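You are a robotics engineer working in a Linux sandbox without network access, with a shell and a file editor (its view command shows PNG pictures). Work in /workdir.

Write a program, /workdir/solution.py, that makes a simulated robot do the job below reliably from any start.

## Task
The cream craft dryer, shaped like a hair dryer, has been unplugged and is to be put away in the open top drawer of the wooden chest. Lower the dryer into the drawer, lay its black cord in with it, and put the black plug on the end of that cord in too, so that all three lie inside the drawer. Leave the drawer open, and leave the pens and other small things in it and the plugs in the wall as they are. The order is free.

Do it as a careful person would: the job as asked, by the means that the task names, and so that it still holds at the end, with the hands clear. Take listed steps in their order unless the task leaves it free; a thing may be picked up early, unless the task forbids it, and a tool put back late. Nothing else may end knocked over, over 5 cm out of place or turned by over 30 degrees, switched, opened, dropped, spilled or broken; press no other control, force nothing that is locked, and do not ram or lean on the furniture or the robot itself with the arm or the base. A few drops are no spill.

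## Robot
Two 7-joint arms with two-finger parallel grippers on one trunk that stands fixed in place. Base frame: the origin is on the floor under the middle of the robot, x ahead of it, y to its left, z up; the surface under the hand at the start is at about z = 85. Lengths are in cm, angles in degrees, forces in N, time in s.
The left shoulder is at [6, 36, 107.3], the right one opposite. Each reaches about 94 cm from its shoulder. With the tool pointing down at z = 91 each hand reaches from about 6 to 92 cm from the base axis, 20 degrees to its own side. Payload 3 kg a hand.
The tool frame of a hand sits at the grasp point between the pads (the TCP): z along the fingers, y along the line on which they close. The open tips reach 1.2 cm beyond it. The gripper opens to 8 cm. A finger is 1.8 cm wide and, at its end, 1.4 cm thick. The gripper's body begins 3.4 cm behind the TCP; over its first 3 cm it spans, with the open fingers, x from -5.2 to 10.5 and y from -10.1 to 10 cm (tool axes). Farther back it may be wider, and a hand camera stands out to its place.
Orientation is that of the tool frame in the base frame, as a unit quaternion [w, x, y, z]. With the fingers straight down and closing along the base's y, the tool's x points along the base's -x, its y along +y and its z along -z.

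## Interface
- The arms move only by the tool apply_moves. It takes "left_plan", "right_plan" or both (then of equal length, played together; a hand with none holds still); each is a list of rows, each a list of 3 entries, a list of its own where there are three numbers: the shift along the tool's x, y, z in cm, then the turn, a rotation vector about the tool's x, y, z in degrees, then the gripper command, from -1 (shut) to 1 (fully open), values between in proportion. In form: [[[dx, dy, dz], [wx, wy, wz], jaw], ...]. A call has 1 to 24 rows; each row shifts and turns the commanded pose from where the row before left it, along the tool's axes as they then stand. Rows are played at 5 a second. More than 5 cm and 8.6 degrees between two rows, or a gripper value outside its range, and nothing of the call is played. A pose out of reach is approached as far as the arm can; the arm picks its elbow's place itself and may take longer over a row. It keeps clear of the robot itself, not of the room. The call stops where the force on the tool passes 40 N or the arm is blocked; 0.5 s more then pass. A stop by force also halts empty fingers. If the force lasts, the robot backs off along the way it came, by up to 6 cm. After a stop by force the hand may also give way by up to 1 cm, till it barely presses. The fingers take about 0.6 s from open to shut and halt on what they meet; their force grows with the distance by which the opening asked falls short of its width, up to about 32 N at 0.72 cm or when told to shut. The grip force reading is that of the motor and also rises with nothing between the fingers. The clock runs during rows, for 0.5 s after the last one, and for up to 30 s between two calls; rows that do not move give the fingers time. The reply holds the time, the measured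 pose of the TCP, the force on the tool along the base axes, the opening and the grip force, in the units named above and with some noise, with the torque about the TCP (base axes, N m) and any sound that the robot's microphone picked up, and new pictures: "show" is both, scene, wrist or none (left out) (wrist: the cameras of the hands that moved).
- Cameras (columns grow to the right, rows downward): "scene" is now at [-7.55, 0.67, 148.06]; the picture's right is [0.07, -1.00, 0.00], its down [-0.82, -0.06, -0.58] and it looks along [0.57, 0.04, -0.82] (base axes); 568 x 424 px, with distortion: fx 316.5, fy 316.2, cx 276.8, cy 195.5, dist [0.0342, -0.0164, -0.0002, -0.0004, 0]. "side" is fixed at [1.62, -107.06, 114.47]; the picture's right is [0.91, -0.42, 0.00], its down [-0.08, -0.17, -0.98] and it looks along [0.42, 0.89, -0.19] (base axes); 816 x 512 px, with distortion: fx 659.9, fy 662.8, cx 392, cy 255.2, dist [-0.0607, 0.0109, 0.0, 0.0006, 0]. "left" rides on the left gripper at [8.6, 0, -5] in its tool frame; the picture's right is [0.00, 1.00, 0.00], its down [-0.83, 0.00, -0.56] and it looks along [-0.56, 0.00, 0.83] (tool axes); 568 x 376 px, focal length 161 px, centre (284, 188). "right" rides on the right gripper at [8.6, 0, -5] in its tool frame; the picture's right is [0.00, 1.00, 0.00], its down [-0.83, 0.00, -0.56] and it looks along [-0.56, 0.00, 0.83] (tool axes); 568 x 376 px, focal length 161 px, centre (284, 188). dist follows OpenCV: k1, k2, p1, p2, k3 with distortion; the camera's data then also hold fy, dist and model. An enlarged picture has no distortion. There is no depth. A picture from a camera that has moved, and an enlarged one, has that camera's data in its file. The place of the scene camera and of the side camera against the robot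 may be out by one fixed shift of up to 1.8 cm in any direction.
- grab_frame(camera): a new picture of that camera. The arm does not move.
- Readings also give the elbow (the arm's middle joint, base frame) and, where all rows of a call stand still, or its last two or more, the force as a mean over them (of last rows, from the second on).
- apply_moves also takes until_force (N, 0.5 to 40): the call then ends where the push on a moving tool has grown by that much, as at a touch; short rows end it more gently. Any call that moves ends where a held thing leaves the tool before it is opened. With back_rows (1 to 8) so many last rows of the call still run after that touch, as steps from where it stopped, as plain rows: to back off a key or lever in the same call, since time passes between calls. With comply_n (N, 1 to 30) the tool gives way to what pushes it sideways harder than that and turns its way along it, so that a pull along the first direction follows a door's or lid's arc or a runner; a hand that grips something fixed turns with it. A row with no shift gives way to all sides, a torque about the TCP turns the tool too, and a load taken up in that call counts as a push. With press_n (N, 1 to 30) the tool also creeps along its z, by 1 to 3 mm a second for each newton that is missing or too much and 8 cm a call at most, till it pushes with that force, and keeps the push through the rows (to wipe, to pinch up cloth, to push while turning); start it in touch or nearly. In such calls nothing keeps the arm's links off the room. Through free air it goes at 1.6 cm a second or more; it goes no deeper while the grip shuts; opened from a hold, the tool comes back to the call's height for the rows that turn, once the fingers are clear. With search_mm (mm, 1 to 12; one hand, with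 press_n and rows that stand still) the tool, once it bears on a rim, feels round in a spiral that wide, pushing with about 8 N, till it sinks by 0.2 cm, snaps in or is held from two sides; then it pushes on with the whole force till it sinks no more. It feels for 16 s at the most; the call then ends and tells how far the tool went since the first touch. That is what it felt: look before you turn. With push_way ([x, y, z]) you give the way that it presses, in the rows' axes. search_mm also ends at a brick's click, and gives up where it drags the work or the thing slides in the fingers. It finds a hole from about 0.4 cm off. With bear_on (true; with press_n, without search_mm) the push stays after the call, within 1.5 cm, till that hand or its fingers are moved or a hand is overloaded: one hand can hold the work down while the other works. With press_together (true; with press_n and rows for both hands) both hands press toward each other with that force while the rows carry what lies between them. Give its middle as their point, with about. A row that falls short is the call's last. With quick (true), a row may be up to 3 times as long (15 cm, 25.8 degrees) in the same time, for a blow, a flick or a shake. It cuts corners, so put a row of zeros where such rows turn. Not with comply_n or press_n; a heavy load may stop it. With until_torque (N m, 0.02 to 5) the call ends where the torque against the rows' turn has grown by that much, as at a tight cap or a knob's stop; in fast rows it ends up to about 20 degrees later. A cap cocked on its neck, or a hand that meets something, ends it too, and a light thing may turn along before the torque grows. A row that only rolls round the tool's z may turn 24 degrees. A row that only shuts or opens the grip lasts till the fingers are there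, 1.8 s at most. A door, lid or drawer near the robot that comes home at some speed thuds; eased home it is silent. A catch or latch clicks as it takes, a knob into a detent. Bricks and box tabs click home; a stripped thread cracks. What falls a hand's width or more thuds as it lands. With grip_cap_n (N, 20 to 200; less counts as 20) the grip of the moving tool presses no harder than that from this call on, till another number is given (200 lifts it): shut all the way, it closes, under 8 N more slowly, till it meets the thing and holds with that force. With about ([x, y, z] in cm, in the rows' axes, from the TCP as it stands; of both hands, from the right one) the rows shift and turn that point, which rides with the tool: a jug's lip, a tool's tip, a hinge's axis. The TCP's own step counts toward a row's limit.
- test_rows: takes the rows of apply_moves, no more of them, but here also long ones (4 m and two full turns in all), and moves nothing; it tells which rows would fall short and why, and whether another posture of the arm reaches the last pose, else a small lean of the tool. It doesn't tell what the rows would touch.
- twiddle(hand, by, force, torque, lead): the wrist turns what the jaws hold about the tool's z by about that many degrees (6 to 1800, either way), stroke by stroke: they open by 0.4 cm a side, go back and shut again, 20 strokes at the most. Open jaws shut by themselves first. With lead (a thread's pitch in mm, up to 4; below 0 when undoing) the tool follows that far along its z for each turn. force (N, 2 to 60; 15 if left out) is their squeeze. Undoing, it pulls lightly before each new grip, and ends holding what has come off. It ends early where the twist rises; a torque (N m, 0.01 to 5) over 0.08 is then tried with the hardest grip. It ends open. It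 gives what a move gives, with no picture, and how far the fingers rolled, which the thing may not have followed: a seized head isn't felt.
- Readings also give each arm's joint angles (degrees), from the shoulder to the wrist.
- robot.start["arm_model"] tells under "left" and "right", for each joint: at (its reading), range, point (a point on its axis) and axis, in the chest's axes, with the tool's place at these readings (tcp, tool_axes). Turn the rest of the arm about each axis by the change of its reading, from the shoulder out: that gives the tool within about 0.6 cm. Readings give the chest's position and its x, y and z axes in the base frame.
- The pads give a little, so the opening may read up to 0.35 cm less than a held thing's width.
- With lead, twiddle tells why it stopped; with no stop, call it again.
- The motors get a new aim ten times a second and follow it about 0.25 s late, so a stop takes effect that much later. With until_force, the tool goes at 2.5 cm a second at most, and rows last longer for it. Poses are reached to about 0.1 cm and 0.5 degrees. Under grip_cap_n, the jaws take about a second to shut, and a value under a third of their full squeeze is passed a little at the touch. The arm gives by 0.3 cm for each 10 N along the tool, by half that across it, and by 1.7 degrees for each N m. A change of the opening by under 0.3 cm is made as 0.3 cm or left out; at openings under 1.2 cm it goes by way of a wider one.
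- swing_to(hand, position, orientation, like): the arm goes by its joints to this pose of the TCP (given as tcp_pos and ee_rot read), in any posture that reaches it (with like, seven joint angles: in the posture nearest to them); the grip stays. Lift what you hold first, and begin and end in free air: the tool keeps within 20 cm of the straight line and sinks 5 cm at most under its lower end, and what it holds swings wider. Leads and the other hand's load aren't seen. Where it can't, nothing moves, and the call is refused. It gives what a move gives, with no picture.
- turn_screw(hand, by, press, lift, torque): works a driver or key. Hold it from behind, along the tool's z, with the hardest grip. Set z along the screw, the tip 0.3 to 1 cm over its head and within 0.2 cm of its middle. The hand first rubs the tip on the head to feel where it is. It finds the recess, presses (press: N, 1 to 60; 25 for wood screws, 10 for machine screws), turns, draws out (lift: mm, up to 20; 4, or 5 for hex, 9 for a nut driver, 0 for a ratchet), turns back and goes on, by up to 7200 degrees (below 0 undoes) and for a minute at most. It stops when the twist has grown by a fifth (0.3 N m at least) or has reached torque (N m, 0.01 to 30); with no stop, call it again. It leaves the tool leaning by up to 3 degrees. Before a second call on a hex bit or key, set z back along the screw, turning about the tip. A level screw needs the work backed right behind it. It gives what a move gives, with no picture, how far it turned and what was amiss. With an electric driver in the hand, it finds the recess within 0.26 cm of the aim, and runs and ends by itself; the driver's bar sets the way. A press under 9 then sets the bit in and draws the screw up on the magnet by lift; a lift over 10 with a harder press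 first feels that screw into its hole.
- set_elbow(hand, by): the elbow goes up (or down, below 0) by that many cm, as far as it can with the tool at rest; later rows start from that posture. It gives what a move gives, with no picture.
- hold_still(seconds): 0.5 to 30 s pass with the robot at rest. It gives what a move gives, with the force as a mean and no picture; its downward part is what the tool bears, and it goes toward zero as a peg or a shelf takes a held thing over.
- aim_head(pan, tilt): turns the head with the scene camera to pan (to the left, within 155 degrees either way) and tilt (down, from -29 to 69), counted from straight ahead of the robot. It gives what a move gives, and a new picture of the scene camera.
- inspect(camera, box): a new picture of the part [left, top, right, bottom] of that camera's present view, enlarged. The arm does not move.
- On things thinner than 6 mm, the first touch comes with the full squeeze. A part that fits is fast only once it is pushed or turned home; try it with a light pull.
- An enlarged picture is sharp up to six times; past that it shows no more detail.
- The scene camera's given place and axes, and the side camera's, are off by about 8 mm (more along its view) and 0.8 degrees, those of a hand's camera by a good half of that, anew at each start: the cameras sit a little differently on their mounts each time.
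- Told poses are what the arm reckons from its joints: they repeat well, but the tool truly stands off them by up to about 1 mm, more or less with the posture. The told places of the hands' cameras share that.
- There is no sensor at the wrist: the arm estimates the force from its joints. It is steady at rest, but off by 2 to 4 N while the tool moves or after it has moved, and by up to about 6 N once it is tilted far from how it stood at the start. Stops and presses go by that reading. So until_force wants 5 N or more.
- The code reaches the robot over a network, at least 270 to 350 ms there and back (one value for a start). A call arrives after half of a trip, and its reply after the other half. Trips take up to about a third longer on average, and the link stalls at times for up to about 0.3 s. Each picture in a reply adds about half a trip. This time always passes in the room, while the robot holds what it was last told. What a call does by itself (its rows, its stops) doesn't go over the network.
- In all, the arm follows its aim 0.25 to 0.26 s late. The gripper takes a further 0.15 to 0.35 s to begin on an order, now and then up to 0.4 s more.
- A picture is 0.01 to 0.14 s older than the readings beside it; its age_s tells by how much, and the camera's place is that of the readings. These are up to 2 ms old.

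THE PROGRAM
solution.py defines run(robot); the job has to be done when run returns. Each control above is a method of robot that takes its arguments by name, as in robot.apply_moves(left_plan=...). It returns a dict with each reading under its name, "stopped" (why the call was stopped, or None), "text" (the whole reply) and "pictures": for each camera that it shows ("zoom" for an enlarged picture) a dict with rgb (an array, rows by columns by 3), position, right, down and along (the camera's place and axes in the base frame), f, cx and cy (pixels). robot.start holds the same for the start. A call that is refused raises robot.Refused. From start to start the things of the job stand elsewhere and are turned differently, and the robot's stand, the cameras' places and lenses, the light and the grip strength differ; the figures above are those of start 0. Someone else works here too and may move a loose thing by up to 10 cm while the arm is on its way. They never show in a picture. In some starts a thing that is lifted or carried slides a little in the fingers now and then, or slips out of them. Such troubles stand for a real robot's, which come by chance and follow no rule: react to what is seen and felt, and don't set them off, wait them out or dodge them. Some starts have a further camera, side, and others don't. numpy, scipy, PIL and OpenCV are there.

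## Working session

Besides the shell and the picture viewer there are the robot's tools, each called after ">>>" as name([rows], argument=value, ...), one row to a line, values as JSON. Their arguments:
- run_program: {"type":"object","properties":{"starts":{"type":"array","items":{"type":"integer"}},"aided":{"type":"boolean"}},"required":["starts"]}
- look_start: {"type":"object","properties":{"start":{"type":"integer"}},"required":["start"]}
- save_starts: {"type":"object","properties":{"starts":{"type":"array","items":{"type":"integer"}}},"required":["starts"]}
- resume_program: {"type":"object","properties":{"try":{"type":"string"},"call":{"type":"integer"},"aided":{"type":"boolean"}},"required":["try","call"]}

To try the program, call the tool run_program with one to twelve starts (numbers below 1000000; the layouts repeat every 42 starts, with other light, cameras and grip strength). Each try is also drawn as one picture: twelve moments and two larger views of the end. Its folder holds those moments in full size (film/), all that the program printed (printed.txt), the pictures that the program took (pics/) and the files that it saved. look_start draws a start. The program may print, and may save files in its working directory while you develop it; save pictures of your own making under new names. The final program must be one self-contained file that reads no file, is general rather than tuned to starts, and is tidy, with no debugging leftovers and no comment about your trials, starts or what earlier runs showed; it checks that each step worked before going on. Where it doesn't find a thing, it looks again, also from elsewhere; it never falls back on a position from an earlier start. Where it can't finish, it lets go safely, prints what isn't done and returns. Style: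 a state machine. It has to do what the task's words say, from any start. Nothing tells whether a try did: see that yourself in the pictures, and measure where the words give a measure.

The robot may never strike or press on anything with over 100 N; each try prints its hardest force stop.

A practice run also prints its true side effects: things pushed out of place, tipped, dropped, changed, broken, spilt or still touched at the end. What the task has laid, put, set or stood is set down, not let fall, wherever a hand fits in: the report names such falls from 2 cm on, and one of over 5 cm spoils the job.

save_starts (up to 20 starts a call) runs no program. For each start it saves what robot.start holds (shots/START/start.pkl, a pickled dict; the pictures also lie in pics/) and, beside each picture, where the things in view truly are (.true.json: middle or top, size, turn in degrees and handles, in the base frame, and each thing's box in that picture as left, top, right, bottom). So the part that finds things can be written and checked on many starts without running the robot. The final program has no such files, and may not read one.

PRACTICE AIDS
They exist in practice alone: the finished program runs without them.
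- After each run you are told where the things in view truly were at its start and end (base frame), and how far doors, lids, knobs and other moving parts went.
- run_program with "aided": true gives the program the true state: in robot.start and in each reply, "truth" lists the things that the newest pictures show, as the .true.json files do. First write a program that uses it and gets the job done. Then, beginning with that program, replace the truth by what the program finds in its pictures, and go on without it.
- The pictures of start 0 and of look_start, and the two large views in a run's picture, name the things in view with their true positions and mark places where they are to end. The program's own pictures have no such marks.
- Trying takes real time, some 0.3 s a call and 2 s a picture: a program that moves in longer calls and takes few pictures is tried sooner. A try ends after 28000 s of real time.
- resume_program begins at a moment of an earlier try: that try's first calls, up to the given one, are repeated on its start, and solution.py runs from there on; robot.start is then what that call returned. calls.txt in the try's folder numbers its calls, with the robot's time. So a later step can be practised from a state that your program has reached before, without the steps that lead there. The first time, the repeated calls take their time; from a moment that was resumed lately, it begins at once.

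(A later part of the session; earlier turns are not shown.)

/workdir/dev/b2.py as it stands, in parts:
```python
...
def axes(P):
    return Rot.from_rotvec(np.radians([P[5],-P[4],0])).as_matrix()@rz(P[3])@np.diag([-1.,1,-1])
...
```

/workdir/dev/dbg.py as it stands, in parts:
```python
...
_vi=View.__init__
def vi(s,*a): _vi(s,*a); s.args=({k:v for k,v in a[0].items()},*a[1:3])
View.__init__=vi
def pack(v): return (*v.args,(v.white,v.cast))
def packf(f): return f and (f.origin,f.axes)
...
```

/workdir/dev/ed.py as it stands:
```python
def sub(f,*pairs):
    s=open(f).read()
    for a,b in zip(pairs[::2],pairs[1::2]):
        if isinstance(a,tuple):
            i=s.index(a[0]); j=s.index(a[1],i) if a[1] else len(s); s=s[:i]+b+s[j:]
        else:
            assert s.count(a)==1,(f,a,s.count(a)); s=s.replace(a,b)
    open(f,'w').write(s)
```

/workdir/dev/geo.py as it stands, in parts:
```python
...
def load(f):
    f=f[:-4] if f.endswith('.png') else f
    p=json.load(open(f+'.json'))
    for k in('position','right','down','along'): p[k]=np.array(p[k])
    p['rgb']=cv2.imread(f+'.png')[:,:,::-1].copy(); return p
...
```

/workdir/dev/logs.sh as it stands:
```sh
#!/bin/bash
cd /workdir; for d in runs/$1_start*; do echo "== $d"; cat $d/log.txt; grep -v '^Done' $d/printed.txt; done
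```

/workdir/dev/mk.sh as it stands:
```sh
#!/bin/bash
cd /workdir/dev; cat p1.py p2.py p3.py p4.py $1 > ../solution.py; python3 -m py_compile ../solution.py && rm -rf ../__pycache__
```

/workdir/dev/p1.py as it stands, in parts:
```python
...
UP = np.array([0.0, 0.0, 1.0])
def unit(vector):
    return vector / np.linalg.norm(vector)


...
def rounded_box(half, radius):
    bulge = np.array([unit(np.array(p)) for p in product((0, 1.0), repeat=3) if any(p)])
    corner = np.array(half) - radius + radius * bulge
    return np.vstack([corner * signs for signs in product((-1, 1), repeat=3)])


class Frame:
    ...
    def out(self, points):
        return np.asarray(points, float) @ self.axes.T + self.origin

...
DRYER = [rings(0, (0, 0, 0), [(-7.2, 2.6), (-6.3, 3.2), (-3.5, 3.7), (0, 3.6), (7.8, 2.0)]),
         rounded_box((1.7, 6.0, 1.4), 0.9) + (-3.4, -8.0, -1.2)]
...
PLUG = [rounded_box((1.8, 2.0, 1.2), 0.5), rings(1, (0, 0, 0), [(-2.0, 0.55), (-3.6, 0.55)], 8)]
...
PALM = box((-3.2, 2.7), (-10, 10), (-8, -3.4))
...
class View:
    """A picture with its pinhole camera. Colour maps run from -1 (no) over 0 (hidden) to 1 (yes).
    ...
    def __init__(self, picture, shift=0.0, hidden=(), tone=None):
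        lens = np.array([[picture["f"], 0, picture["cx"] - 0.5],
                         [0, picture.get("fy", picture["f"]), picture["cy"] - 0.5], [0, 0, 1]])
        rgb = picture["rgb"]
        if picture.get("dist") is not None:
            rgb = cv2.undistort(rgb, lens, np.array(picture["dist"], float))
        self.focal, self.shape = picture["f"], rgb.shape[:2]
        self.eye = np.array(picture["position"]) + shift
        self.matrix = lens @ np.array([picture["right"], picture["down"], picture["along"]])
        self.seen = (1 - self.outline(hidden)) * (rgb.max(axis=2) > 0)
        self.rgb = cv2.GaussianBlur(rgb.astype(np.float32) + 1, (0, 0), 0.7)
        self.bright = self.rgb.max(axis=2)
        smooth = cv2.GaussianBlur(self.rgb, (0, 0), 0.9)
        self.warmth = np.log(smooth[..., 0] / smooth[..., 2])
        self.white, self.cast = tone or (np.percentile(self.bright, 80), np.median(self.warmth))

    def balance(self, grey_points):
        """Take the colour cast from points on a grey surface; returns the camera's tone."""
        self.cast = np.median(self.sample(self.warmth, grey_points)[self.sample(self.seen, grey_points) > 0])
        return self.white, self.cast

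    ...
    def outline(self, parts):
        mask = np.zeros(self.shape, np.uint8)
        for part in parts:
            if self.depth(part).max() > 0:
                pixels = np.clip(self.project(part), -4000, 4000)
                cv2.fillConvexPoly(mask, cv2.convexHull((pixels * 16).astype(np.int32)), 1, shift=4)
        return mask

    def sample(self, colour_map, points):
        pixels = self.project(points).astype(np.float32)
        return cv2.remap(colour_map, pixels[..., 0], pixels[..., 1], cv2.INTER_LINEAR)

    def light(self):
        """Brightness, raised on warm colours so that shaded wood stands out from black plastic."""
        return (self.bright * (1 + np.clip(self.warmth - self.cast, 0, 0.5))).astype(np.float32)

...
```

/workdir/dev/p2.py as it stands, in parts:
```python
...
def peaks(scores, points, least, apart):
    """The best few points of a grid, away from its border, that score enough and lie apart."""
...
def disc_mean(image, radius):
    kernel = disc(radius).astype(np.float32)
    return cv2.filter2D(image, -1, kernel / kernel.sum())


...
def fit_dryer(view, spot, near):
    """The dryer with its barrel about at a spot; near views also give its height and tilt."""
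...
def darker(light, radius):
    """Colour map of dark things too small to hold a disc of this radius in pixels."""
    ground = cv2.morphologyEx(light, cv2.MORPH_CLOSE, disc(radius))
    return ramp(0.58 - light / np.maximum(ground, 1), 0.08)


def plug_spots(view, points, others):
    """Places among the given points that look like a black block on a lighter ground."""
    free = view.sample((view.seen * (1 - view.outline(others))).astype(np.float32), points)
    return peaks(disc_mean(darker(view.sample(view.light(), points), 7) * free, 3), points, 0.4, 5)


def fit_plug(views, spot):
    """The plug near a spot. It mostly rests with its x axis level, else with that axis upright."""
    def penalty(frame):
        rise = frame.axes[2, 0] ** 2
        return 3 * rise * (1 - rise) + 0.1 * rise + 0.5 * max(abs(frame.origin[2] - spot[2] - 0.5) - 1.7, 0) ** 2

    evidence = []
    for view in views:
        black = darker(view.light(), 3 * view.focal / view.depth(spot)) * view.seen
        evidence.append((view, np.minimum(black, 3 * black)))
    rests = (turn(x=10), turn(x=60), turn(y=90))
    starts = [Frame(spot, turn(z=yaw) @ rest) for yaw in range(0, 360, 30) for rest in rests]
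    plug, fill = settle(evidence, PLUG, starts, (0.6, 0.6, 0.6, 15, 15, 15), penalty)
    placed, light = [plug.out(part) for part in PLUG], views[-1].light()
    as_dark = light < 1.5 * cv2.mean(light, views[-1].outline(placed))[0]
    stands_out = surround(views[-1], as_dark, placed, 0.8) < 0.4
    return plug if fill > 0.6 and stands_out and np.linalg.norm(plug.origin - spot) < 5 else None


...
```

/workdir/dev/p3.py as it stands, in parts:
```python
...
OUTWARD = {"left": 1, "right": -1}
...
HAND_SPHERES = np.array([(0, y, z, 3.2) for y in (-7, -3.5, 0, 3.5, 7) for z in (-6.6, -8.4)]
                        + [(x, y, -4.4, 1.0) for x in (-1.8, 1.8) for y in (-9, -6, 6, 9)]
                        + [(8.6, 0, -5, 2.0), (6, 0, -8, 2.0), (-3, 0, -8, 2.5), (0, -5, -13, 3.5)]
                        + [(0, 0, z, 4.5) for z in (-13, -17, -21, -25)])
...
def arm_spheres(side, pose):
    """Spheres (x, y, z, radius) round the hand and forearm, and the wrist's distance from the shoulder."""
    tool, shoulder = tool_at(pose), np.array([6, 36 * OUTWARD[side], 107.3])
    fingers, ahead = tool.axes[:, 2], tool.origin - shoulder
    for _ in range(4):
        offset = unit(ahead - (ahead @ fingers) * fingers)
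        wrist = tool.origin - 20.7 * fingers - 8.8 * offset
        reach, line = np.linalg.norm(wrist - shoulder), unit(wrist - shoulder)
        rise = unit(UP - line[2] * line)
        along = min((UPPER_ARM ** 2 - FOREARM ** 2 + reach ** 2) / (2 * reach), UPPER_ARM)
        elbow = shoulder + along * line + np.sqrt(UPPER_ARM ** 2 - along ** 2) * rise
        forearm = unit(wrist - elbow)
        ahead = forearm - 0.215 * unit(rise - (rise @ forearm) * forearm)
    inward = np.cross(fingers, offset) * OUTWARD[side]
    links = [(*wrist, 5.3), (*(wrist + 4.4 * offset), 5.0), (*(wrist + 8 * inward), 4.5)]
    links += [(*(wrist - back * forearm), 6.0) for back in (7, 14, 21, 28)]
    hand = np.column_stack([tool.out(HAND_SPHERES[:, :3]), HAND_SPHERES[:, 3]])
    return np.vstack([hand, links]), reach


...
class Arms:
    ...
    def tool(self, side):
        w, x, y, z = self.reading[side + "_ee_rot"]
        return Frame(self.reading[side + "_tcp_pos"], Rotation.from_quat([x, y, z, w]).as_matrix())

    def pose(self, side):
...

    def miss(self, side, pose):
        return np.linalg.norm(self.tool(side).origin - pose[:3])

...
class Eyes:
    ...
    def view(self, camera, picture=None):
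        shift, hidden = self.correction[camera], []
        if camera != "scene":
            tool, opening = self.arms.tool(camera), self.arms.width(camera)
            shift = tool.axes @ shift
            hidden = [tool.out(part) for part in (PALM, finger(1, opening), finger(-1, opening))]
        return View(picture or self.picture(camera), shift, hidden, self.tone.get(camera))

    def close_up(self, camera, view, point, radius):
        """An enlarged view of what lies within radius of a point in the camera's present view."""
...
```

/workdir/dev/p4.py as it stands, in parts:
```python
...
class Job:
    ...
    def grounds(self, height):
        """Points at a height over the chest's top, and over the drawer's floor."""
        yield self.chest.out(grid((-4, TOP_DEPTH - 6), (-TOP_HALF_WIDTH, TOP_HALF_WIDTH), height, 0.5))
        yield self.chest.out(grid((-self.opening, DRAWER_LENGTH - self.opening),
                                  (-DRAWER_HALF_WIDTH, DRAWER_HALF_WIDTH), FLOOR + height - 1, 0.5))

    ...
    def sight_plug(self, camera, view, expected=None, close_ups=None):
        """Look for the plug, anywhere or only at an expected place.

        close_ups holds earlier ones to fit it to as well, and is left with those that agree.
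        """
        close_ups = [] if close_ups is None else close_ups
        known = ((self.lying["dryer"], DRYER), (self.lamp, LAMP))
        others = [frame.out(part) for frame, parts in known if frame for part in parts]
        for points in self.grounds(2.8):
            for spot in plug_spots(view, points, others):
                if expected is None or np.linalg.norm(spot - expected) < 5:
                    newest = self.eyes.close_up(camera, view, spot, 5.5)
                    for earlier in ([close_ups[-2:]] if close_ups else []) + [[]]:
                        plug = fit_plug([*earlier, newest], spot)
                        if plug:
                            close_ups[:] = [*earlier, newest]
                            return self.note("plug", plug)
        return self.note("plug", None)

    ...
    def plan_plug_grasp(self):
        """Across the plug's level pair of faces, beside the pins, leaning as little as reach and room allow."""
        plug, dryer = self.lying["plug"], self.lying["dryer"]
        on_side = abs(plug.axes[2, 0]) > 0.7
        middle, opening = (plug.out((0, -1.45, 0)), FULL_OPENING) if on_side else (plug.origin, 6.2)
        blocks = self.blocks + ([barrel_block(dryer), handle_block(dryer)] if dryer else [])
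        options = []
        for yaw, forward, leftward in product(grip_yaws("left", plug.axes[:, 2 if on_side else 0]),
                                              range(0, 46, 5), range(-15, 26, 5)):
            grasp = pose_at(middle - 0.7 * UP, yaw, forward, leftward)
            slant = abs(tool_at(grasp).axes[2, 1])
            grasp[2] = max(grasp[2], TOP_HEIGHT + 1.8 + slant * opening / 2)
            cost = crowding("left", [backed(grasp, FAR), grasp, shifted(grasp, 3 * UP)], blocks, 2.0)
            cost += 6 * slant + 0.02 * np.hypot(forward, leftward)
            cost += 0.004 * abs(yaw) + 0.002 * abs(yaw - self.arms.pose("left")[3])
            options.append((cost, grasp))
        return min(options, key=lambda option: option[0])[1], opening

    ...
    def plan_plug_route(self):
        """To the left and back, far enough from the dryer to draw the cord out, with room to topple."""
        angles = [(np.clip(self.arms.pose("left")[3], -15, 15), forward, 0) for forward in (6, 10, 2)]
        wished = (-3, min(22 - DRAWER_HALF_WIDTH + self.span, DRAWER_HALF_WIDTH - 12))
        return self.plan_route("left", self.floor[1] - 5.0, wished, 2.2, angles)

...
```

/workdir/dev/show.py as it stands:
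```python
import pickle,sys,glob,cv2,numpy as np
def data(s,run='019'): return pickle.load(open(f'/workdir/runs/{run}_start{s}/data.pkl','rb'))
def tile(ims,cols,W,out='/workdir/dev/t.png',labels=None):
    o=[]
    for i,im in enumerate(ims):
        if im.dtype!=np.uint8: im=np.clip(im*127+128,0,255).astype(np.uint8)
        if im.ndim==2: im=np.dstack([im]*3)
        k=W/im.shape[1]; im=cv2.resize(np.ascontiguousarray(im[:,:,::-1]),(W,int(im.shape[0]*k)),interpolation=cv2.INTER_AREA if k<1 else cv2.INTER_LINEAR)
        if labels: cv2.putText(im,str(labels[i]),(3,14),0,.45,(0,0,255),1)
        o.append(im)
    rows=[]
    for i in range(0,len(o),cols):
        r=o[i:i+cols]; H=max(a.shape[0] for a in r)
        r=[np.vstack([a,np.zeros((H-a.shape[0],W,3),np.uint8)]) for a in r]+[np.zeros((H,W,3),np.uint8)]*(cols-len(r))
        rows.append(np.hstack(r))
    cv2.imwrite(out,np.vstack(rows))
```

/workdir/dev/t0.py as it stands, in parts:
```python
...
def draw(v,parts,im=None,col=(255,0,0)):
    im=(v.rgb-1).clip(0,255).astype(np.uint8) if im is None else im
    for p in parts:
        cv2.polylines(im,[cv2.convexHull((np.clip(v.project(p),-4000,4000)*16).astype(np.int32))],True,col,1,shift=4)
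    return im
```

>>> run_program(starts=[0,4,1], aided=true)

```text
start 0: the program ran to its end; ended at 72 s after 15 calls; force stops 0; side effects: none; picture: runs/022_start0/film.png
truly, at the start (base frame, cm): craft dryer middle [77.5, -15.1, 90.9], turned 0.0 degrees; top craft chest drawer inside top [49.2, 10.0, 63.6], turned -90.0 degrees; craft dryer cord middle [58.2, -11.3, 84.8]; craft dryer plug middle [56.4, 14.1, 87.1], turned 18.0 degrees; light box power button middle [63.8, -24.5, 87.2], slid to -0.0 (shut 0.0, open 0.2); dryer switch middle [73.8, -17.8, 91.5], slid to 0.0 (shut 0.0, open 1.4); light box middle [77.8, -8.0, 86.1], turned -90.0 degrees; rubber stamp middle [65.0, 50.0, 88.9], turned 0.0 degrees; desk lamp middle [80.9, 40.0, 107.8], turned -90.0 degrees; desk lamp switch middle [88.1, 35.3, 87.2], slid to -0.0 (shut 0.0, open 0.2); eraser middle [51.9, -17.1, 64.1], turned -91.0 degrees; desk fan vanes middle [81.1, -59.0, 111.5], turned to 0.0 degrees (shut 0.0, open 180.0); desk fan speed dial middle [78.3, -59.0, 89.7], turned to 0.0 degrees (shut 0.0, open 120.0); desk fan middle [85.3, -59.0, 104.9], turned -90.0 degrees; highlighter middle [61.1, -5.3, 64.4], turned -95.0 degrees
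truly, at the end (base frame, cm): craft dryer middle [77.5, -15.1, 90.9], turned 0.0 degrees; top craft chest drawer inside top [49.2, 10.0, 63.6], turned -90.0 degrees; craft dryer cord middle [58.2, -11.3, 84.8]; craft dryer plug middle [56.4, 14.2, 87.1], turned 17.0 degrees; rubber stamp middle [65.0, 50.0, 88.9], turned 0.0 degrees
truly, parts that move: light box power button slides from 0 (shut) to 2 (open) mm: -0 at the start, -0 to -0 on the way, -0 at the end; dryer switch slides from 0 (shut) to 14 (open) mm: 0 at the start, 0 to 0 on the way, 0 at the end; desk lamp switch slides from 0 (shut) to 2 (open) mm: -0 at the start, -0 to -0 on the way, -0 at the end; desk fan vanes turns from 0 (shut) to 180 (open) degrees: 0 at the start, 0 to 0 on the way, 0 at the end; desk fan speed dial turns from 0 (shut) to 120 (open) degrees: 0 at the start, 0 to 0 on the way, 0 at the end; top craft chest drawer slides from 0 (shut) to 393 (open) mm: 300 at the start, 300 to 300 on the way, 300 at the end; middle craft chest drawer slides from 0 (shut) to 393 (open) mm: 0 at the start, 0 to 0 on the way, 0 at the end

start 4: the program ran to its end; ended at 76 s after 17 calls; force stops 0; side effects: none; picture: runs/022_start4/film.png
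truly, at the start (base frame, cm): craft dryer middle [77.5, -5.1, 90.9], turned 0.0 degrees; top craft chest drawer inside top [49.2, 20.0, 63.6], turned -90.0 degrees; craft dryer cord middle [56.4, 3.4, 81.4]; craft dryer plug middle [56.4, 33.6, 86.9], turned -14.0 degrees; light box power button middle [63.8, -14.5, 87.2], slid to -0.0 (shut 0.0, open 0.2); dryer switch middle [73.8, -7.8, 91.5], slid to 0.0 (shut 0.0, open 1.4); light box middle [77.8, 2.0, 86.1], turned -90.0 degrees; desk fan vanes middle [81.1, -49.0, 111.5], turned to 0.0 degrees (shut 0.0, open 180.0); desk fan speed dial middle [78.3, -49.0, 89.7], turned to 0.0 degrees (shut 0.0, open 120.0); light box plug middle [103.8, -14.0, 100.0], turned -90.0 degrees; desk fan middle [85.3, -49.0, 104.9], turned -90.0 degrees; light box cord middle [100.0, -9.0, 87.8]; rubber stamp middle [65.0, 60.0, 88.9], turned 0.0 degrees
truly, at the end (base frame, cm): craft dryer middle [76.8, -5.1, 90.9], turned -7.0 degrees; top craft chest drawer inside top [49.2, 20.0, 63.6], turned -90.0 degrees; craft dryer cord middle [55.6, 4.0, 80.2]; craft dryer plug middle [57.0, 33.2, 86.9], turned -20.0 degrees; rubber stamp middle [65.0, 60.0, 88.9], turned 0.0 degrees; pencil middle [40.5, 41.2, 63.9], turned -121.0 degrees
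truly, parts that move: light box power button slides from 0 (shut) to 2 (open) mm: -0 at the start, -0 to -0 on the way, -0 at the end; dryer switch slides from 0 (shut) to 14 (open) mm: 0 at the start, 0 to 0 on the way, -0 at the end; desk fan vanes turns from 0 (shut) to 180 (open) degrees: 0 at the start, 0 to 0 on the way, 0 at the end; desk fan speed dial turns from 0 (shut) to 120 (open) degrees: 0 at the start, 0 to 0 on the way, 0 at the end; top craft chest drawer slides from 0 (shut) to 393 (open) mm: 300 at the start, 300 to 300 on the way, 300 at the end; desk lamp switch slides from 0 (shut) to 2 (open) mm: -0 at the start, -0 to -0 on the way, -0 at the end

start 1: the program ran to its end; ended at 72 s after 15 calls; force stops 0; side effects: none; picture: runs/022_start1/film.png
truly, at the start (base frame, cm): craft dryer middle [82.5, -5.1, 90.9], turned 0.0 degrees; top craft chest drawer inside top [54.2, 20.0, 63.6], turned -90.0 degrees; craft dryer cord middle [65.6, 4.4, 87.3]; craft dryer plug middle [77.6, 32.4, 86.9], turned 21.0 degrees; light box power button middle [68.8, -14.5, 87.2], slid to -0.0 (shut 0.0, open 0.2); dryer switch middle [78.8, -7.8, 91.5], slid to 0.0 (shut 0.0, open 1.4); light box middle [82.8, 2.0, 86.1], turned -90.0 degrees; desk fan vanes middle [86.1, -49.0, 111.5], turned to 0.0 degrees (shut 0.0, open 180.0); desk fan speed dial middle [83.3, -49.0, 89.7], turned to 0.0 degrees (shut 0.0, open 120.0); desk fan middle [90.3, -49.0, 104.9], turned -90.0 degrees; light box plug middle [108.8, -14.0, 100.0], turned -90.0 degrees; rubber stamp middle [70.0, 60.0, 88.9], turned 0.0 degrees; eraser middle [56.9, -7.1, 64.1], turned -91.0 degrees; light box cord middle [105.0, -9.0, 87.8]
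truly, at the end (base frame, cm): craft dryer middle [82.5, -5.1, 90.9], turned 0.0 degrees; top craft chest drawer inside top [54.2, 20.0, 63.6], turned -90.0 degrees; craft dryer cord middle [65.6, 4.4, 87.3]; craft dryer plug middle [77.6, 32.4, 86.9], turned 21.0 degrees
truly, parts that move: light box power button slides from 0 (shut) to 2 (open) mm: -0 at the start, -0 to -0 on the way, -0 at the end; dryer switch slides from 0 (shut) to 14 (open) mm: 0 at the start, 0 to 0 on the way, 0 at the end; desk fan vanes turns from 0 (shut) to 180 (open) degrees: 0 at the start, 0 to 0 on the way, 0 at the end; desk fan speed dial turns from 0 (shut) to 120 (open) degrees: 0 at the start, 0 to 0 on the way, 0 at the end; top craft chest drawer slides from 0 (shut) to 393 (open) mm: 300 at the start, 300 to 300 on the way, 300 at the end; middle craft chest drawer slides from 0 (shut) to 393 (open) mm: 0 at the start, 0 to 0 on the way, 0 at the end
```

```bash
cd /workdir/dev; ./logs.sh 022
```

```text
== runs/022_start0
[0. 0. 0.]
left 0 10 True [-3.2, 44.8, 4.2, 139.4, 12.6, -14.5, -13.1] wrist [-15.4  25.    0.1] model [ 1.7 27.2  3.1] elbow [-21.  27.  39.]
left -15 6 True [-1.2, 43.4, 0.4, 138.5, 3.1, -7.8, -19.2] wrist [-14.3  26.4   1. ] model [ 3.2 27.4  2.7] elbow [-21.  26.  40.]
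left 15 14 True [-6.8, 46.5, 7.4, 140.5, 12.6, -21.1, 0.4] wrist [-16.7  24.8  -0.8] model [ 0.1 26.9  3.3] elbow [-20.  28.  38.]
right 0 10 True [33.4, 43.8, -5.8, 126.9, -47.8, 1.2, 77.4] wrist [-11.5 -26.6   3. ] model [ -2.2 -22.6   4.6] elbow [-25. -31.  39.]
== runs/022_start1
[ 5. 10.  0.]
left 0 10 True [-13.8, 47.2, 5.3, 127.7, 26.4, -5.1, -37.2] wrist [-13.9  21.7   0.3] model [ 1.6 25.9  3.1] elbow [-26.  22.  38.]
left -15 6 True [-12.0, 46.3, 1.4, 127.4, 12.2, 0.7, -38.3] wrist [-13.7  23.5   0.9] model [-6.8 18.2  1.6] elbow [-26.  22.  38.]
left 15 14 True [-21.1, 48.8, 13.7, 127.9, 36.0, -11.7, -34.6] wrist [-14.   20.3  -0. ] model [ 0.  26.6  3.4] elbow [-26.  25.  37.]
right 0 10 True [37.4, 50.7, -0.6, 109.5, -25.9, 13.1, 62.0] wrist [-13.6 -25.7   2.6] model [-13.4 -25.9   2.6] elbow [-30. -38.  36.]
== runs/022_start4
[ 0. 10.  0.]
left 0 10 False [-25.2, 43.8, 18.4, 136.3, 51.4, -13.4, -64.2] wrist [-12.3  19.1   2.4] model [ 0.1 27.5  4.6] elbow [-23.  25.  40.]
left -15 6 True [-14.7, 44.1, 5.2, 134.8, 26.8, -5.0, -52.9] wrist [-12.5  21.7   1.1] model [ 3.1 26.7  2.7] elbow [-22.  22.  39.]
left 15 14 False [9.7, 42.2, -13.0, 127.8, 112.1, 9.2, -95.0] wrist [-6.6 18.7  4.5] model [-1.  27.2  5.9] elbow [-22.  13.  40.]
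right 0 10 True [39.7, 47.4, -1.0, 116.7, -34.5, 9.8, 72.9] wrist [-12.1 -26.4   3. ] model [-11.  -26.6   3.1] elbow [-27. -38.  38.]
```

```bash
cd /workdir/dev; python3 - <<'EOF'
from ed import sub
sub('p3.py','''    fingers, ahead = tool.axes[:, 2], tool.origin - shoulder
    for _ in range(4):
        offset = unit(ahead - (ahead @ fingers) * fingers)
''','''    fingers, ahead = tool.axes[:, 2], unit(tool.origin - shoulder)
    outward = unit(ahead - (ahead @ fingers) * fingers)
    for _ in range(4):
        across = ahead - (ahead @ fingers) * fingers
        offset = unit(across + max(0.3 - across @ outward, 0) * outward)
''')
sub('p4.py','''        options = []
        for index, (rank''','''        misfit[points[:, 0] > -4.9] = np.inf
        options = []
        for index, (rank''',
'for forward in (6, 10, 2)]','for forward in (4, 0)]',
'wished = (-3, min(','wished = (-5, min(',
'self.floor[1] - 5.0','self.floor[1] - 4.5')
EOF
./mk.sh; python3 t12.py | grep -v '(25'; ./mk.sh dbg.py
```

```text
(0, 0, 0)
   (32, 17, 2.2) -90,10,15 s0.17 c0.1 | -60,10,15 s0.28 c0.1 | -30,10,15 s0.31 c0.1 | -180,45,0 s0.00 c0.0 | 30,15,15 s0.09 c0.2 | -120,10,15 s0.02 c0.0
   plug [ -5.4  23.7 -20.4] [-15.   4.   0.] -10.0 0.0 0.0
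   plug [ -5.4  23.7 -20.4] [15.  4.  0.] -10.0 0.01 0.0
   dryer [ -5.3 -18.3 -18.3] [ 0. 10.  0.] -10.0 0.0
(5, 0, 0)
   (32, 17, 2.2) -90,25,10 s0.42 c0.1 | -60,25,10 s0.45 c0.1 | -30,25,10 s0.36 c0.0 | -180,45,0 s0.00 c0.0 | -150,35,20 s0.00 c0.0 | -120,30,25 s0.22 c0.0
   plug [ -5.4  23.7 -20.4] [-15.   4.   0.] -10.0 0.0 0.0
   plug [ -5.4  23.7 -20.4] [15.  4.  0.] -10.0 0.01 0.0
   dryer [ -5.3 -18.3 -18.3] [ 0. 10.  0.] -10.0 0.0
(0, 10, 0)
   (32, 17, 2.2) -90,5,10 s0.09 c0.0 | -60,5,10 s0.16 c0.0 | -30,5,10 s0.19 c0.0 | 0,20,5 s0.09 c0.3 | 30,15,10 s0.02 c0.0 | -120,5,10 s0.01 c0.0
   plug [ -5.4  23.7 -20.4] [-15.   4.   0.] -10.0 0.0 0.0
   plug [ -5.4  23.7 -20.4] [15.  4.  0.] -10.0 0.01 0.0
   dryer [ -5.3 -18.3 -18.3] [ 0. 10.  0.] -10.0 0.0
(5, 10, 0)
   (32, 17, 2.2) -90,25,10 s0.42 c0.0 | -60,25,5 s0.41 c0.0 | -30,25,5 s0.28 c0.0 | -180,45,0 s0.00 c0.0 | -150,25,15 s0.01 c0.0 | -120,25,25 s0.15 c0.0
   plug [ -5.4  23.7 -20.4] [-15.   4.   0.] -10.0 0.0 0.0
   plug [ -5.4  23.7 -20.4] [15.  4.  0.] -10.0 0.01 0.0
   dryer [ -5.3 -18.3 -18.3] [ 0. 10.  0.] -10.0 0.0
```

```bash
cd /workdir/dev; cat > fits.py <<'EOF'
from t0 import *
import t0
vals=[]
_s=t0.surround; _t=t0.settle
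def sur(*a): v=_s(*a); vals.append(round(float(v),2)); return v
def st(*a): r=_t(*a); vals.append(round(float(r[1]),2)); st.last=r[0]; return r
t0.surround=sur; t0.settle=st
ims=[];labs=[]
for arg in sys.argv[2:]:
    n,*calls=arg.split(':'); F=pickle.load(open(f'../runs/{sys.argv[1]}_start{n}/views.pkl','rb'))['fits']
    for f in F:
        kind,call,vs,spot,res,T=f[:6]
        if (str(call) in calls) if calls and calls[0] not in('plug','dryer') else (kind==calls[0] if calls else res is None):
            vals.clear(); views=[View(*a) for a in vs]; r=fit_plug(views,spot) if kind=='plug' else fit_dryer(views[0],spot,f[6]); F_=st.last
            ims.append(draw(views[-1],[F_.out(p) for p in (PLUG if kind=='plug' else DRYER)])); labs.append(f'{n}:{call} {len(vs)}v {vals} {"ok" if r else "NO"}')
            if T: labs[-1]+=' e%.1f'%np.linalg.norm(F_.origin-T['centre'])
tile(ims,5,310,labels=labs)
EOF
python3 fits.py 021 13 30
```

```text
(no output)
```

View /workdir/dev/t.png

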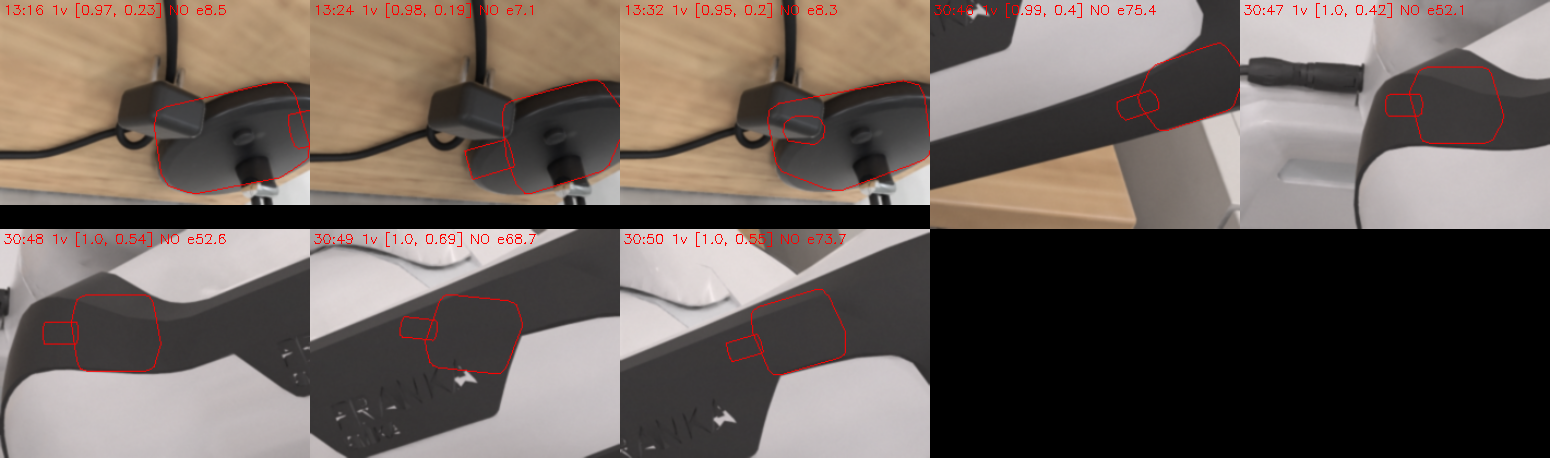

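```bash
cd /workdir/dev; python3 - <<'EOF'
from ed import sub
sub('p1.py','''        self.seen = (1 - self.outline(hidden)) * (rgb.max(axis=2) > 0)
''','''        self.seen = (rgb.max(axis=2) > 0).astype(np.float32)
        self.hide(hidden)
''','''    def balance(''','''    def hide(self, parts):
        """Leave out what lies within the outline of some parts."""
        self.seen = self.seen * (1 - self.outline(parts))
        return self

    def balance(''')
sub('p2.py',('def plug_spots','def fit_plug'),'''def plug_spots(view, points):
    """Places among the given points that look like a black block on a lighter ground."""
    black = darker(view.sample(view.light(), points), 7) * view.sample(view.seen, points)
    return peaks(disc_mean(black, 3), points, 0.4, 5)


''','''        rise = frame.axes[2, 0] ** 2
        return 3 * rise * (1 - rise) + 0.1 * rise + 0.5 * max(abs(frame.origin[2] - spot[2] - 0.5) - 1.7, 0) ** 2
''','''        rise, stray = frame.axes[2, 0] ** 2, np.abs(frame.origin - spot - 0.5 * UP) - (2.5, 2.5, 1.7)
        return 3 * rise * (1 - rise) + 0.1 * rise + (np.maximum(stray, 0) ** 2).sum()
''')
sub('p3.py','''    def miss(''','''    def body(self, side):
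        """Convex parts that enclose a hand and its forearm, with room to spare."""
        ball = rounded_box((1, 1, 1), 1)
        balls = [sphere[:3] + (sphere[3] + 3) * ball for sphere in arm_spheres(side, self.pose(side))[0]]
        hand = [*balls[:len(HAND_SPHERES)], self.tool(side).origin + 4 * ball]
        return [np.vstack(hand), np.vstack([*balls[len(HAND_SPHERES) - 1:], self.reading[side + "_elbow"] + 8 * ball])]

    def miss(''',
'''        shift, hidden = self.correction[camera], []
''','''        shift = self.correction[camera]
        hidden = [part for side in OUTWARD if side != camera for part in self.arms.body(side)]
''','hidden = [tool.out(part) for part in (PALM','hidden += [tool.out(part) for part in (PALM')
sub('p4.py','''        for points in self.grounds(2.8):
            for spot in plug_spots(view, points, others):''','''        view.hide(others)
        for points in self.grounds(2.8):
            for spot in plug_spots(view, points):''','self.eyes.close_up(camera, view, spot, 5.5)','self.eyes.close_up(camera, view, spot, 5.5).hide(others)')
sub('dbg.py','''def vi(s,*a): _vi(s,*a); s.args=({k:v for k,v in a[0].items()},*a[1:3])
''','''def vi(s,*a): s.hid=[]; _vi(s,*a); s.args=({k:v for k,v in a[0].items()},a[1] if a[1:] else 0)
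_hi=View.hide
def hi(s,p): s.hid+=list(p); return _hi(s,p)
View.hide=hi
''','(*v.args,(v.white,v.cast))','(*v.args,list(v.hid),(v.white,v.cast))')
EOF
./mk.sh dbg.py
```

```text
(no output)
```

>>> run_program(starts=[0,13,30,33,16,4,36,7], aided=true)

```text
start 0: the program ran to its end; ended at 140 s after 58 calls; force stops 0; side effects: dryer plug was dropped, not set down; craft dryer plug was let fall 33 cm into its place; picture: runs/023_start0/film.png
truly, at the start (base frame, cm): craft dryer middle [77.5, -15.1, 90.9], turned 0.0 degrees; top craft chest drawer inside top [49.2, 10.0, 63.6], turned -90.0 degrees; craft dryer cord middle [58.2, -11.3, 84.8]; craft dryer plug middle [56.4, 14.1, 87.1], turned 18.0 degrees; light box power button middle [63.8, -24.5, 87.2], slid to -0.0 (shut 0.0, open 0.2); dryer switch middle [73.8, -17.8, 91.5], slid to 0.0 (shut 0.0, open 1.4); light box middle [77.8, -8.0, 86.1], turned -90.0 degrees; rubber stamp middle [65.0, 50.0, 88.9], turned 0.0 degrees; desk lamp middle [80.9, 40.0, 107.8], turned -90.0 degrees; desk lamp switch middle [88.1, 35.3, 87.2], slid to -0.0 (shut 0.0, open 0.2); eraser middle [51.9, -17.1, 64.1], turned -91.0 degrees; desk fan vanes middle [81.1, -59.0, 111.5], turned to 0.0 degrees (shut 0.0, open 180.0); desk fan speed dial middle [78.3, -59.0, 89.7], turned to 0.0 degrees (shut 0.0, open 120.0); desk fan middle [85.3, -59.0, 104.9], turned -90.0 degrees; highlighter middle [61.1, -5.3, 64.4], turned -95.0 degrees
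truly, at the end (base frame, cm): craft dryer middle [49.3, -12.7, 67.2], turned 0.0 degrees; top craft chest drawer inside top [49.2, 10.0, 63.6], turned -90.0 degrees; craft dryer cord middle [41.6, 5.9, 65.6]; craft dryer plug middle [39.2, 38.3, 65.4], turned 23.0 degrees; rubber stamp middle [65.0, 50.0, 88.9], turned 0.0 degrees
truly, parts that move: light box power button slides from 0 (shut) to 2 (open) mm: -0 at the start, -0 to -0 on the way, -0 at the end; dryer switch slides from 0 (shut) to 14 (open) mm: 0 at the start, 0 to 0 on the way, -0 at the end; desk lamp switch slides from 0 (shut) to 2 (open) mm: -0 at the start, -0 to -0 on the way, -0 at the end; desk fan vanes turns from 0 (shut) to 180 (open) degrees: 0 at the start, 0 to 0 on the way, 0 at the end; desk fan speed dial turns from 0 (shut) to 120 (open) degrees: 0 at the start, 0 to 0 on the way, 0 at the end; top craft chest drawer slides from 0 (shut) to 393 (open) mm: 300 at the start, 300 to 300 on the way, 300 at the end; middle craft chest drawer slides from 0 (shut) to 393 (open) mm: 0 at the start, 0 to 0 on the way, 0 at the end
Done: the dryer, its cord and its plug lie inside the drawer.

start 13: the program ran to its end; ended at 177 s after 75 calls; force stops 0; side effects: none; picture: runs/023_start13/film.png
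truly, at the start (base frame, cm): craft dryer middle [77.5, -15.1, 90.9], turned 0.0 degrees; top craft chest drawer inside top [49.2, 10.0, 63.6], turned -90.0 degrees; craft dryer cord middle [75.7, 2.3, 87.3]; craft dryer plug middle [87.2, 27.3, 86.9], turned 89.0 degrees; light box power button middle [63.8, -24.5, 87.2], slid to -0.0 (shut 0.0, open 0.2); dryer switch middle [73.8, -17.8, 91.5], slid to 0.0 (shut 0.0, open 1.4); rubber stamp middle [65.0, 50.0, 88.9], turned 0.0 degrees; desk lamp middle [80.9, 40.0, 107.8], turned -90.0 degrees; light box middle [77.8, -8.0, 86.1], turned -90.0 degrees; top craft chest drawer middle [42.5, 10.0, 68.1], slid to 30.0 (shut 0.0, open 39.3); art brush middle [61.3, 18.5, 64.0], turned -89.0 degrees; pencil middle [40.5, 31.2, 63.9], turned -121.0 degrees; eraser middle [60.8, 42.0, 64.1], turned -61.0 degrees
truly, at the end (base frame, cm): craft dryer middle [49.3, -13.2, 67.2], turned 0.0 degrees; top craft chest drawer inside top [49.2, 10.0, 63.6], turned -90.0 degrees; craft dryer cord middle [43.5, 5.7, 64.3]; craft dryer plug middle [48.5, 34.5, 65.5], turned 89.0 degrees; rubber stamp middle [65.0, 50.0, 88.9], turned 0.0 degrees
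truly, parts that move: light box power button slides from 0 (shut) to 2 (open) mm: -0 at the start, -0 to -0 on the way, -0 at the end; dryer switch slides from 0 (shut) to 14 (open) mm: 0 at the start, 0 to 0 on the way, 0 at the end; top craft chest drawer slides from 0 (shut) to 393 (open) mm: 300 at the start, 300 to 300 on the way, 300 at the end; desk lamp switch slides from 0 (shut) to 2 (open) mm: -0 at the start, -0 to -0 on the way, -0 at the end; middle craft chest drawer slides from 0 (shut) to 393 (open) mm: 0 at the start, 0 to 0 on the way, 0 at the end
Done: the dryer, its cord and its plug lie inside the drawer.

start 30: the program ran to its end; ended at 142 s after 58 calls; force stops 0; side effects: none; picture: runs/023_start30/film.png
truly, at the start (base frame, cm): craft dryer middle [77.5, -15.1, 90.9], turned 0.0 degrees; top craft chest drawer inside top [49.2, 10.0, 63.6], turned -90.0 degrees; craft dryer cord middle [57.5, -1.0, 85.1]; craft dryer plug middle [57.2, 29.4, 87.2], turned -149.0 degrees; light box power button middle [63.8, -24.5, 87.2], slid to -0.0 (shut 0.0, open 0.2); dryer switch middle [73.8, -17.8, 91.5], slid to 0.0 (shut 0.0, open 1.4); light box middle [77.8, -8.0, 86.1], turned -90.0 degrees; desk fan vanes middle [81.1, -59.0, 111.5], turned to 0.0 degrees (shut 0.0, open 180.0); rubber stamp middle [65.0, 50.0, 88.9], turned 0.0 degrees; eraser middle [51.9, -17.1, 64.1], turned -91.0 degrees
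truly, at the end (base frame, cm): craft dryer middle [49.3, -12.9, 67.2], turned 2.0 degrees; top craft chest drawer inside top [49.2, 10.0, 63.6], turned -90.0 degrees; craft dryer cord middle [42.5, 4.9, 64.4]; craft dryer plug middle [50.7, 36.4, 65.6], turned -75.0 degrees; rubber stamp middle [65.0, 50.0, 88.9], turned 0.0 degrees
truly, parts that move: light box power button slides from 0 (shut) to 2 (open) mm: -0 at the start, -0 to -0 on the way, -0 at the end; dryer switch slides from 0 (shut) to 14 (open) mm: 0 at the start, 0 to 0 on the way, 0 at the end; desk fan vanes turns from 0 (shut) to 180 (open) degrees: 0 at the start, 0 to 0 on the way, 0 at the end; top craft chest drawer slides from 0 (shut) to 393 (open) mm: 300 at the start, 300 to 300 on the way, 300 at the end; desk lamp switch slides from 0 (shut) to 2 (open) mm: -0 at the start, -0 to -0 on the way, -0 at the end; middle craft chest drawer slides from 0 (shut) to 393 (open) mm: 0 at the start, 0 to 0 on the way, 0 at the end
Done: the dryer, its cord and its plug lie inside the drawer.

start 33: the program ran to its end; ended at 133 s after 58 calls; force stops 0; side effects: none; picture: runs/023_start33/film.png
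truly, at the start (base frame, cm): craft dryer middle [77.5, -15.1, 90.9], turned 0.0 degrees; top craft chest drawer inside top [49.2, 10.0, 63.6], turned -90.0 degrees; craft dryer cord middle [57.7, -18.4, 84.6]; craft dryer plug middle [57.8, 0.6, 87.1], turned 26.0 degrees; light box power button middle [63.8, -24.5, 87.2], slid to -0.0 (shut 0.0, open 0.2); dryer switch middle [73.8, -17.8, 91.5], slid to 0.0 (shut 0.0, open 1.4); light box middle [77.8, -8.0, 86.1], turned -90.0 degrees; top craft chest drawer middle [42.5, 10.0, 68.1], slid to 30.0 (shut 0.0, open 39.3); desk fan vanes middle [81.1, -59.0, 111.5], turned to 0.0 degrees (shut 0.0, open 180.0); rubber stamp middle [65.0, 50.0, 88.9], turned 0.0 degrees; desk fan speed dial middle [78.3, -59.0, 89.7], turned to 0.0 degrees (shut 0.0, open 120.0); eraser middle [51.9, -17.1, 64.1], turned -91.0 degrees; pencil middle [40.5, 31.2, 63.9], turned -121.0 degrees; desk fan middle [85.3, -59.0, 104.9], turned -90.0 degrees; marker pen middle [50.4, 4.4, 64.5], turned -88.0 degrees
truly, at the end (base frame, cm): craft dryer middle [49.9, -12.4, 67.1], turned -8.0 degrees; top craft chest drawer inside top [49.2, 10.0, 63.6], turned -90.0 degrees; craft dryer cord middle [47.5, 5.3, 64.4]; craft dryer plug middle [50.8, 34.0, 65.8], turned 42.0 degrees; rubber stamp middle [65.0, 50.0, 88.9], turned 0.0 degrees
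truly, parts that move: light box power button slides from 0 (shut) to 2 (open) mm: -0 at the start, -0 to -0 on the way, -0 at the end; dryer switch slides from 0 (shut) to 14 (open) mm: 0 at the start, 0 to 0 on the way, 0 at the end; top craft chest drawer slides from 0 (shut) to 393 (open) mm: 300 at the start, 300 to 300 on the way, 300 at the end; desk fan vanes turns from 0 (shut) to 180 (open) degrees: 0 at the start, 0 to 0 on the way, 0 at the end; desk fan speed dial turns from 0 (shut) to 120 (open) degrees: 0 at the start, 0 to 0 on the way, 0 at the end; desk lamp switch slides from 0 (shut) to 2 (open) mm: -0 at the start, -0 to -0 on the way, -0 at the end; middle craft chest drawer slides from 0 (shut) to 393 (open) mm: 0 at the start, 0 to 0 on the way, 0 at the end
Done: the dryer, its cord and its plug lie inside the drawer.

start 16: the program ran to its end; ended at 141 s after 57 calls; force stops 0; side effects: none; picture: runs/023_start16/film.png
truly, at the start (base frame, cm): craft dryer middle [77.5, -10.1, 90.9], turned 0.0 degrees; top craft chest drawer inside top [49.2, 15.0, 63.6], turned -90.0 degrees; craft dryer cord middle [68.3, 3.1, 88.8]; craft dryer plug middle [84.2, 28.1, 86.8], turned 77.0 degrees; light box power button middle [63.8, -19.5, 87.2], slid to -0.0 (shut 0.0, open 0.2); dryer switch middle [73.8, -12.8, 91.5], slid to 0.0 (shut 0.0, open 1.4); rubber stamp middle [65.0, 55.0, 88.9], turned 0.0 degrees; desk lamp middle [80.9, 45.0, 107.8], turned -90.0 degrees; light box middle [77.8, -3.0, 86.1], turned -90.0 degrees; desk lamp switch middle [88.1, 40.3, 87.2], slid to -0.0 (shut 0.0, open 0.2); desk fan vanes middle [81.1, -54.0, 111.5], turned to 0.0 degrees (shut 0.0, open 180.0)
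truly, at the end (base frame, cm): craft dryer middle [49.4, -7.9, 67.2], turned 1.0 degrees; top craft chest drawer inside top [49.2, 15.0, 63.6], turned -90.0 degrees; craft dryer cord middle [37.3, 6.5, 66.1]; craft dryer plug middle [47.4, 37.5, 65.3], turned 81.0 degrees; rubber stamp middle [65.0, 55.0, 88.9], turned 0.0 degrees
truly, parts that move: light box power button slides from 0 (shut) to 2 (open) mm: -0 at the start, -0 to -0 on the way, -0 at the end; dryer switch slides from 0 (shut) to 14 (open) mm: 0 at the start, 0 to 0 on the way, 0 at the end; desk lamp switch slides from 0 (shut) to 2 (open) mm: -0 at the start, -0 to -0 on the way, -0 at the end; desk fan vanes turns from 0 (shut) to 180 (open) degrees: 0 at the start, 0 to 0 on the way, 0 at the end; top craft chest drawer slides from 0 (shut) to 393 (open) mm: 300 at the start, 300 to 300 on the way, 300 at the end; middle craft chest drawer slides from 0 (shut) to 393 (open) mm: 0 at the start, 0 to 0 on the way, 0 at the end
Done: the dryer, its cord and its plug lie inside the drawer.

start 4: the program ran to its end; ended at 134 s after 55 calls; force stops 0; side effects: none; picture: runs/023_start4/film.png
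truly, at the start (base frame, cm): craft dryer middle [77.5, -5.1, 90.9], turned 0.0 degrees; top craft chest drawer inside top [49.2, 20.0, 63.6], turned -90.0 degrees; craft dryer cord middle [56.4, 3.4, 81.4]; craft dryer plug middle [56.4, 33.6, 86.9], turned -14.0 degrees; light box power button middle [63.8, -14.5, 87.2], slid to -0.0 (shut 0.0, open 0.2); dryer switch middle [73.8, -7.8, 91.5], slid to 0.0 (shut 0.0, open 1.4); light box middle [77.8, 2.0, 86.1], turned -90.0 degrees; desk fan vanes middle [81.1, -49.0, 111.5], turned to 0.0 degrees (shut 0.0, open 180.0); desk fan speed dial middle [78.3, -49.0, 89.7], turned to 0.0 degrees (shut 0.0, open 120.0); light box plug middle [103.8, -14.0, 100.0], turned -90.0 degrees; desk fan middle [85.3, -49.0, 104.9], turned -90.0 degrees; light box cord middle [100.0, -9.0, 87.8]; rubber stamp middle [65.0, 60.0, 88.9], turned 0.0 degrees
truly, at the end (base frame, cm): craft dryer middle [49.5, -2.5, 67.2], turned 1.0 degrees; top craft chest drawer inside top [49.2, 20.0, 63.6], turned -90.0 degrees; craft dryer cord middle [42.3, 14.5, 66.1]; craft dryer plug middle [50.8, 48.1, 65.3], turned 7.0 degrees; rubber stamp middle [65.0, 60.0, 88.9], turned 0.0 degrees; pencil middle [40.5, 41.2, 63.9], turned -121.0 degrees
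truly, parts that move: light box power button slides from 0 (shut) to 2 (open) mm: -0 at the start, -0 to -0 on the way, -0 at the end; dryer switch slides from 0 (shut) to 14 (open) mm: 0 at the start, 0 to 0 on the way, 0 at the end; desk fan vanes turns from 0 (shut) to 180 (open) degrees: 0 at the start, 0 to 0 on the way, 0 at the end; desk fan speed dial turns from 0 (shut) to 120 (open) degrees: 0 at the start, 0 to 0 on the way, 0 at the end; top craft chest drawer slides from 0 (shut) to 393 (open) mm: 300 at the start, 300 to 300 on the way, 300 at the end; desk lamp switch slides from 0 (shut) to 2 (open) mm: -0 at the start, -0 to -0 on the way, -0 at the end
Done: the dryer, its cord and its plug lie inside the drawer.

start 36: the program ran to its end; ended at 153 s after 63 calls; force stops 0; side effects: none; picture: runs/023_start36/film.png
truly, at the start (base frame, cm): craft dryer middle [82.5, -5.1, 90.9], turned 0.0 degrees; top craft chest drawer inside top [54.2, 20.0, 63.6], turned -90.0 degrees; craft dryer cord middle [79.2, 14.4, 87.2]; craft dryer plug middle [89.5, 36.4, 87.0], turned 146.0 degrees; dryer switch middle [78.8, -7.8, 91.5], slid to 0.0 (shut 0.0, open 1.4); light box power button middle [68.8, -14.5, 87.2], slid to -0.0 (shut 0.0, open 0.2); light box middle [82.8, 2.0, 86.1], turned -90.0 degrees; light box plug middle [108.8, -14.0, 100.0], turned -90.0 degrees; light box cord middle [105.0, -9.0, 87.8]; rubber stamp middle [70.0, 60.0, 88.9], turned 0.0 degrees; eraser middle [56.9, -7.1, 64.1], turned -91.0 degrees; desk fan vanes middle [86.1, -49.0, 111.5], turned to 0.0 degrees (shut 0.0, open 180.0); top craft chest drawer middle [47.5, 20.0, 68.1], slid to 30.0 (shut 0.0, open 39.3); highlighter middle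 [66.1, 4.7, 64.4], turned -95.0 degrees; desk fan speed dial middle [83.3, -49.0, 89.7], turned to 0.0 degrees (shut 0.0, open 120.0); desk fan middle [90.3, -49.0, 104.9], turned -90.0 degrees
truly, at the end (base frame, cm): craft dryer middle [54.3, -2.5, 67.2], turned 0.0 degrees; top craft chest drawer inside top [54.2, 20.0, 63.6], turned -90.0 degrees; craft dryer cord middle [48.9, 17.8, 64.3]; craft dryer plug middle [56.0, 41.5, 65.5], turned 149.0 degrees
truly, parts that move: dryer switch slides from 0 (shut) to 14 (open) mm: 0 at the start, 0 to 0 on the way, 0 at the end; light box power button slides from 0 (shut) to 2 (open) mm: -0 at the start, -0 to -0 on the way, -0 at the end; desk fan vanes turns from 0 (shut) to 180 (open) degrees: 0 at the start, 0 to 0 on the way, 0 at the end; top craft chest drawer slides from 0 (shut) to 393 (open) mm: 300 at the start, 300 to 300 on the way, 300 at the end; desk fan speed dial turns from 0 (shut) to 120 (open) degrees: 0 at the start, 0 to 0 on the way, 0 at the end; desk lamp switch slides from 0 (shut) to 2 (open) mm: -0 at the start, -0 to -0 on the way, -0 at the end; middle craft chest drawer slides from 0 (shut) to 393 (open) mm: 0 at the start, 0 to 0 on the way, 0 at the end
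Done: the dryer, its cord and its plug lie inside the drawer.

start 7: the program ran to its end; ended at 124 s after 51 calls; force stops 0; side effects: none; picture: runs/023_start7/film.png
truly, at the start (base frame, cm): craft dryer middle [77.5, -10.1, 90.9], turned 0.0 degrees; top craft chest drawer inside top [49.2, 15.0, 63.6], turned -90.0 degrees; craft dryer cord middle [57.1, 6.8, 84.2]; craft dryer plug middle [56.8, 37.1, 86.6], turned -114.0 degrees; desk lamp middle [80.9, 45.0, 107.8], turned -90.0 degrees; rubber stamp middle [65.0, 55.0, 88.9], turned 0.0 degrees; desk fan vanes middle [81.1, -54.0, 111.5], turned to 0.0 degrees (shut 0.0, open 180.0); desk fan speed dial middle [78.3, -54.0, 89.7], turned to 0.0 degrees (shut 0.0, open 120.0); light box middle [77.8, -3.0, 86.1], turned -90.0 degrees
truly, at the end (base frame, cm): craft dryer middle [49.5, -7.6, 67.2], turned 0.0 degrees; top craft chest drawer inside top [49.2, 15.0, 63.6], turned -90.0 degrees; craft dryer cord middle [37.4, 10.9, 64.9]; craft dryer plug middle [49.9, 37.4, 65.7], turned -133.0 degrees; rubber stamp middle [65.0, 55.0, 88.9], turned 0.0 degrees
truly, parts that move: desk fan vanes turns from 0 (shut) to 180 (open) degrees: 0 at the start, 0 to 0 on the way, 0 at the end; desk fan speed dial turns from 0 (shut) to 120 (open) degrees: 0 at the start, 0 to 0 on the way, 0 at the end; light box power button slides from 0 (shut) to 2 (open) mm: -0 at the start, -0 to -0 on the way, -0 at the end; dryer switch slides from 0 (shut) to 14 (open) mm: 0 at the start, 0 to 0 on the way, 0 at the end; top craft chest drawer slides from 0 (shut) to 393 (open) mm: 300 at the start, 300 to 300 on the way, 300 at the end; desk lamp switch slides from 0 (shut) to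 2 (open) mm: -0 at the start, -0 to -0 on the way, -0 at the end; middle craft chest drawer slides from 0 (shut) to 393 (open) mm: 0 at the start, 0 to 0 on the way, 0 at the end
Done: the dryer, its cord and its plug lie inside the drawer.
```

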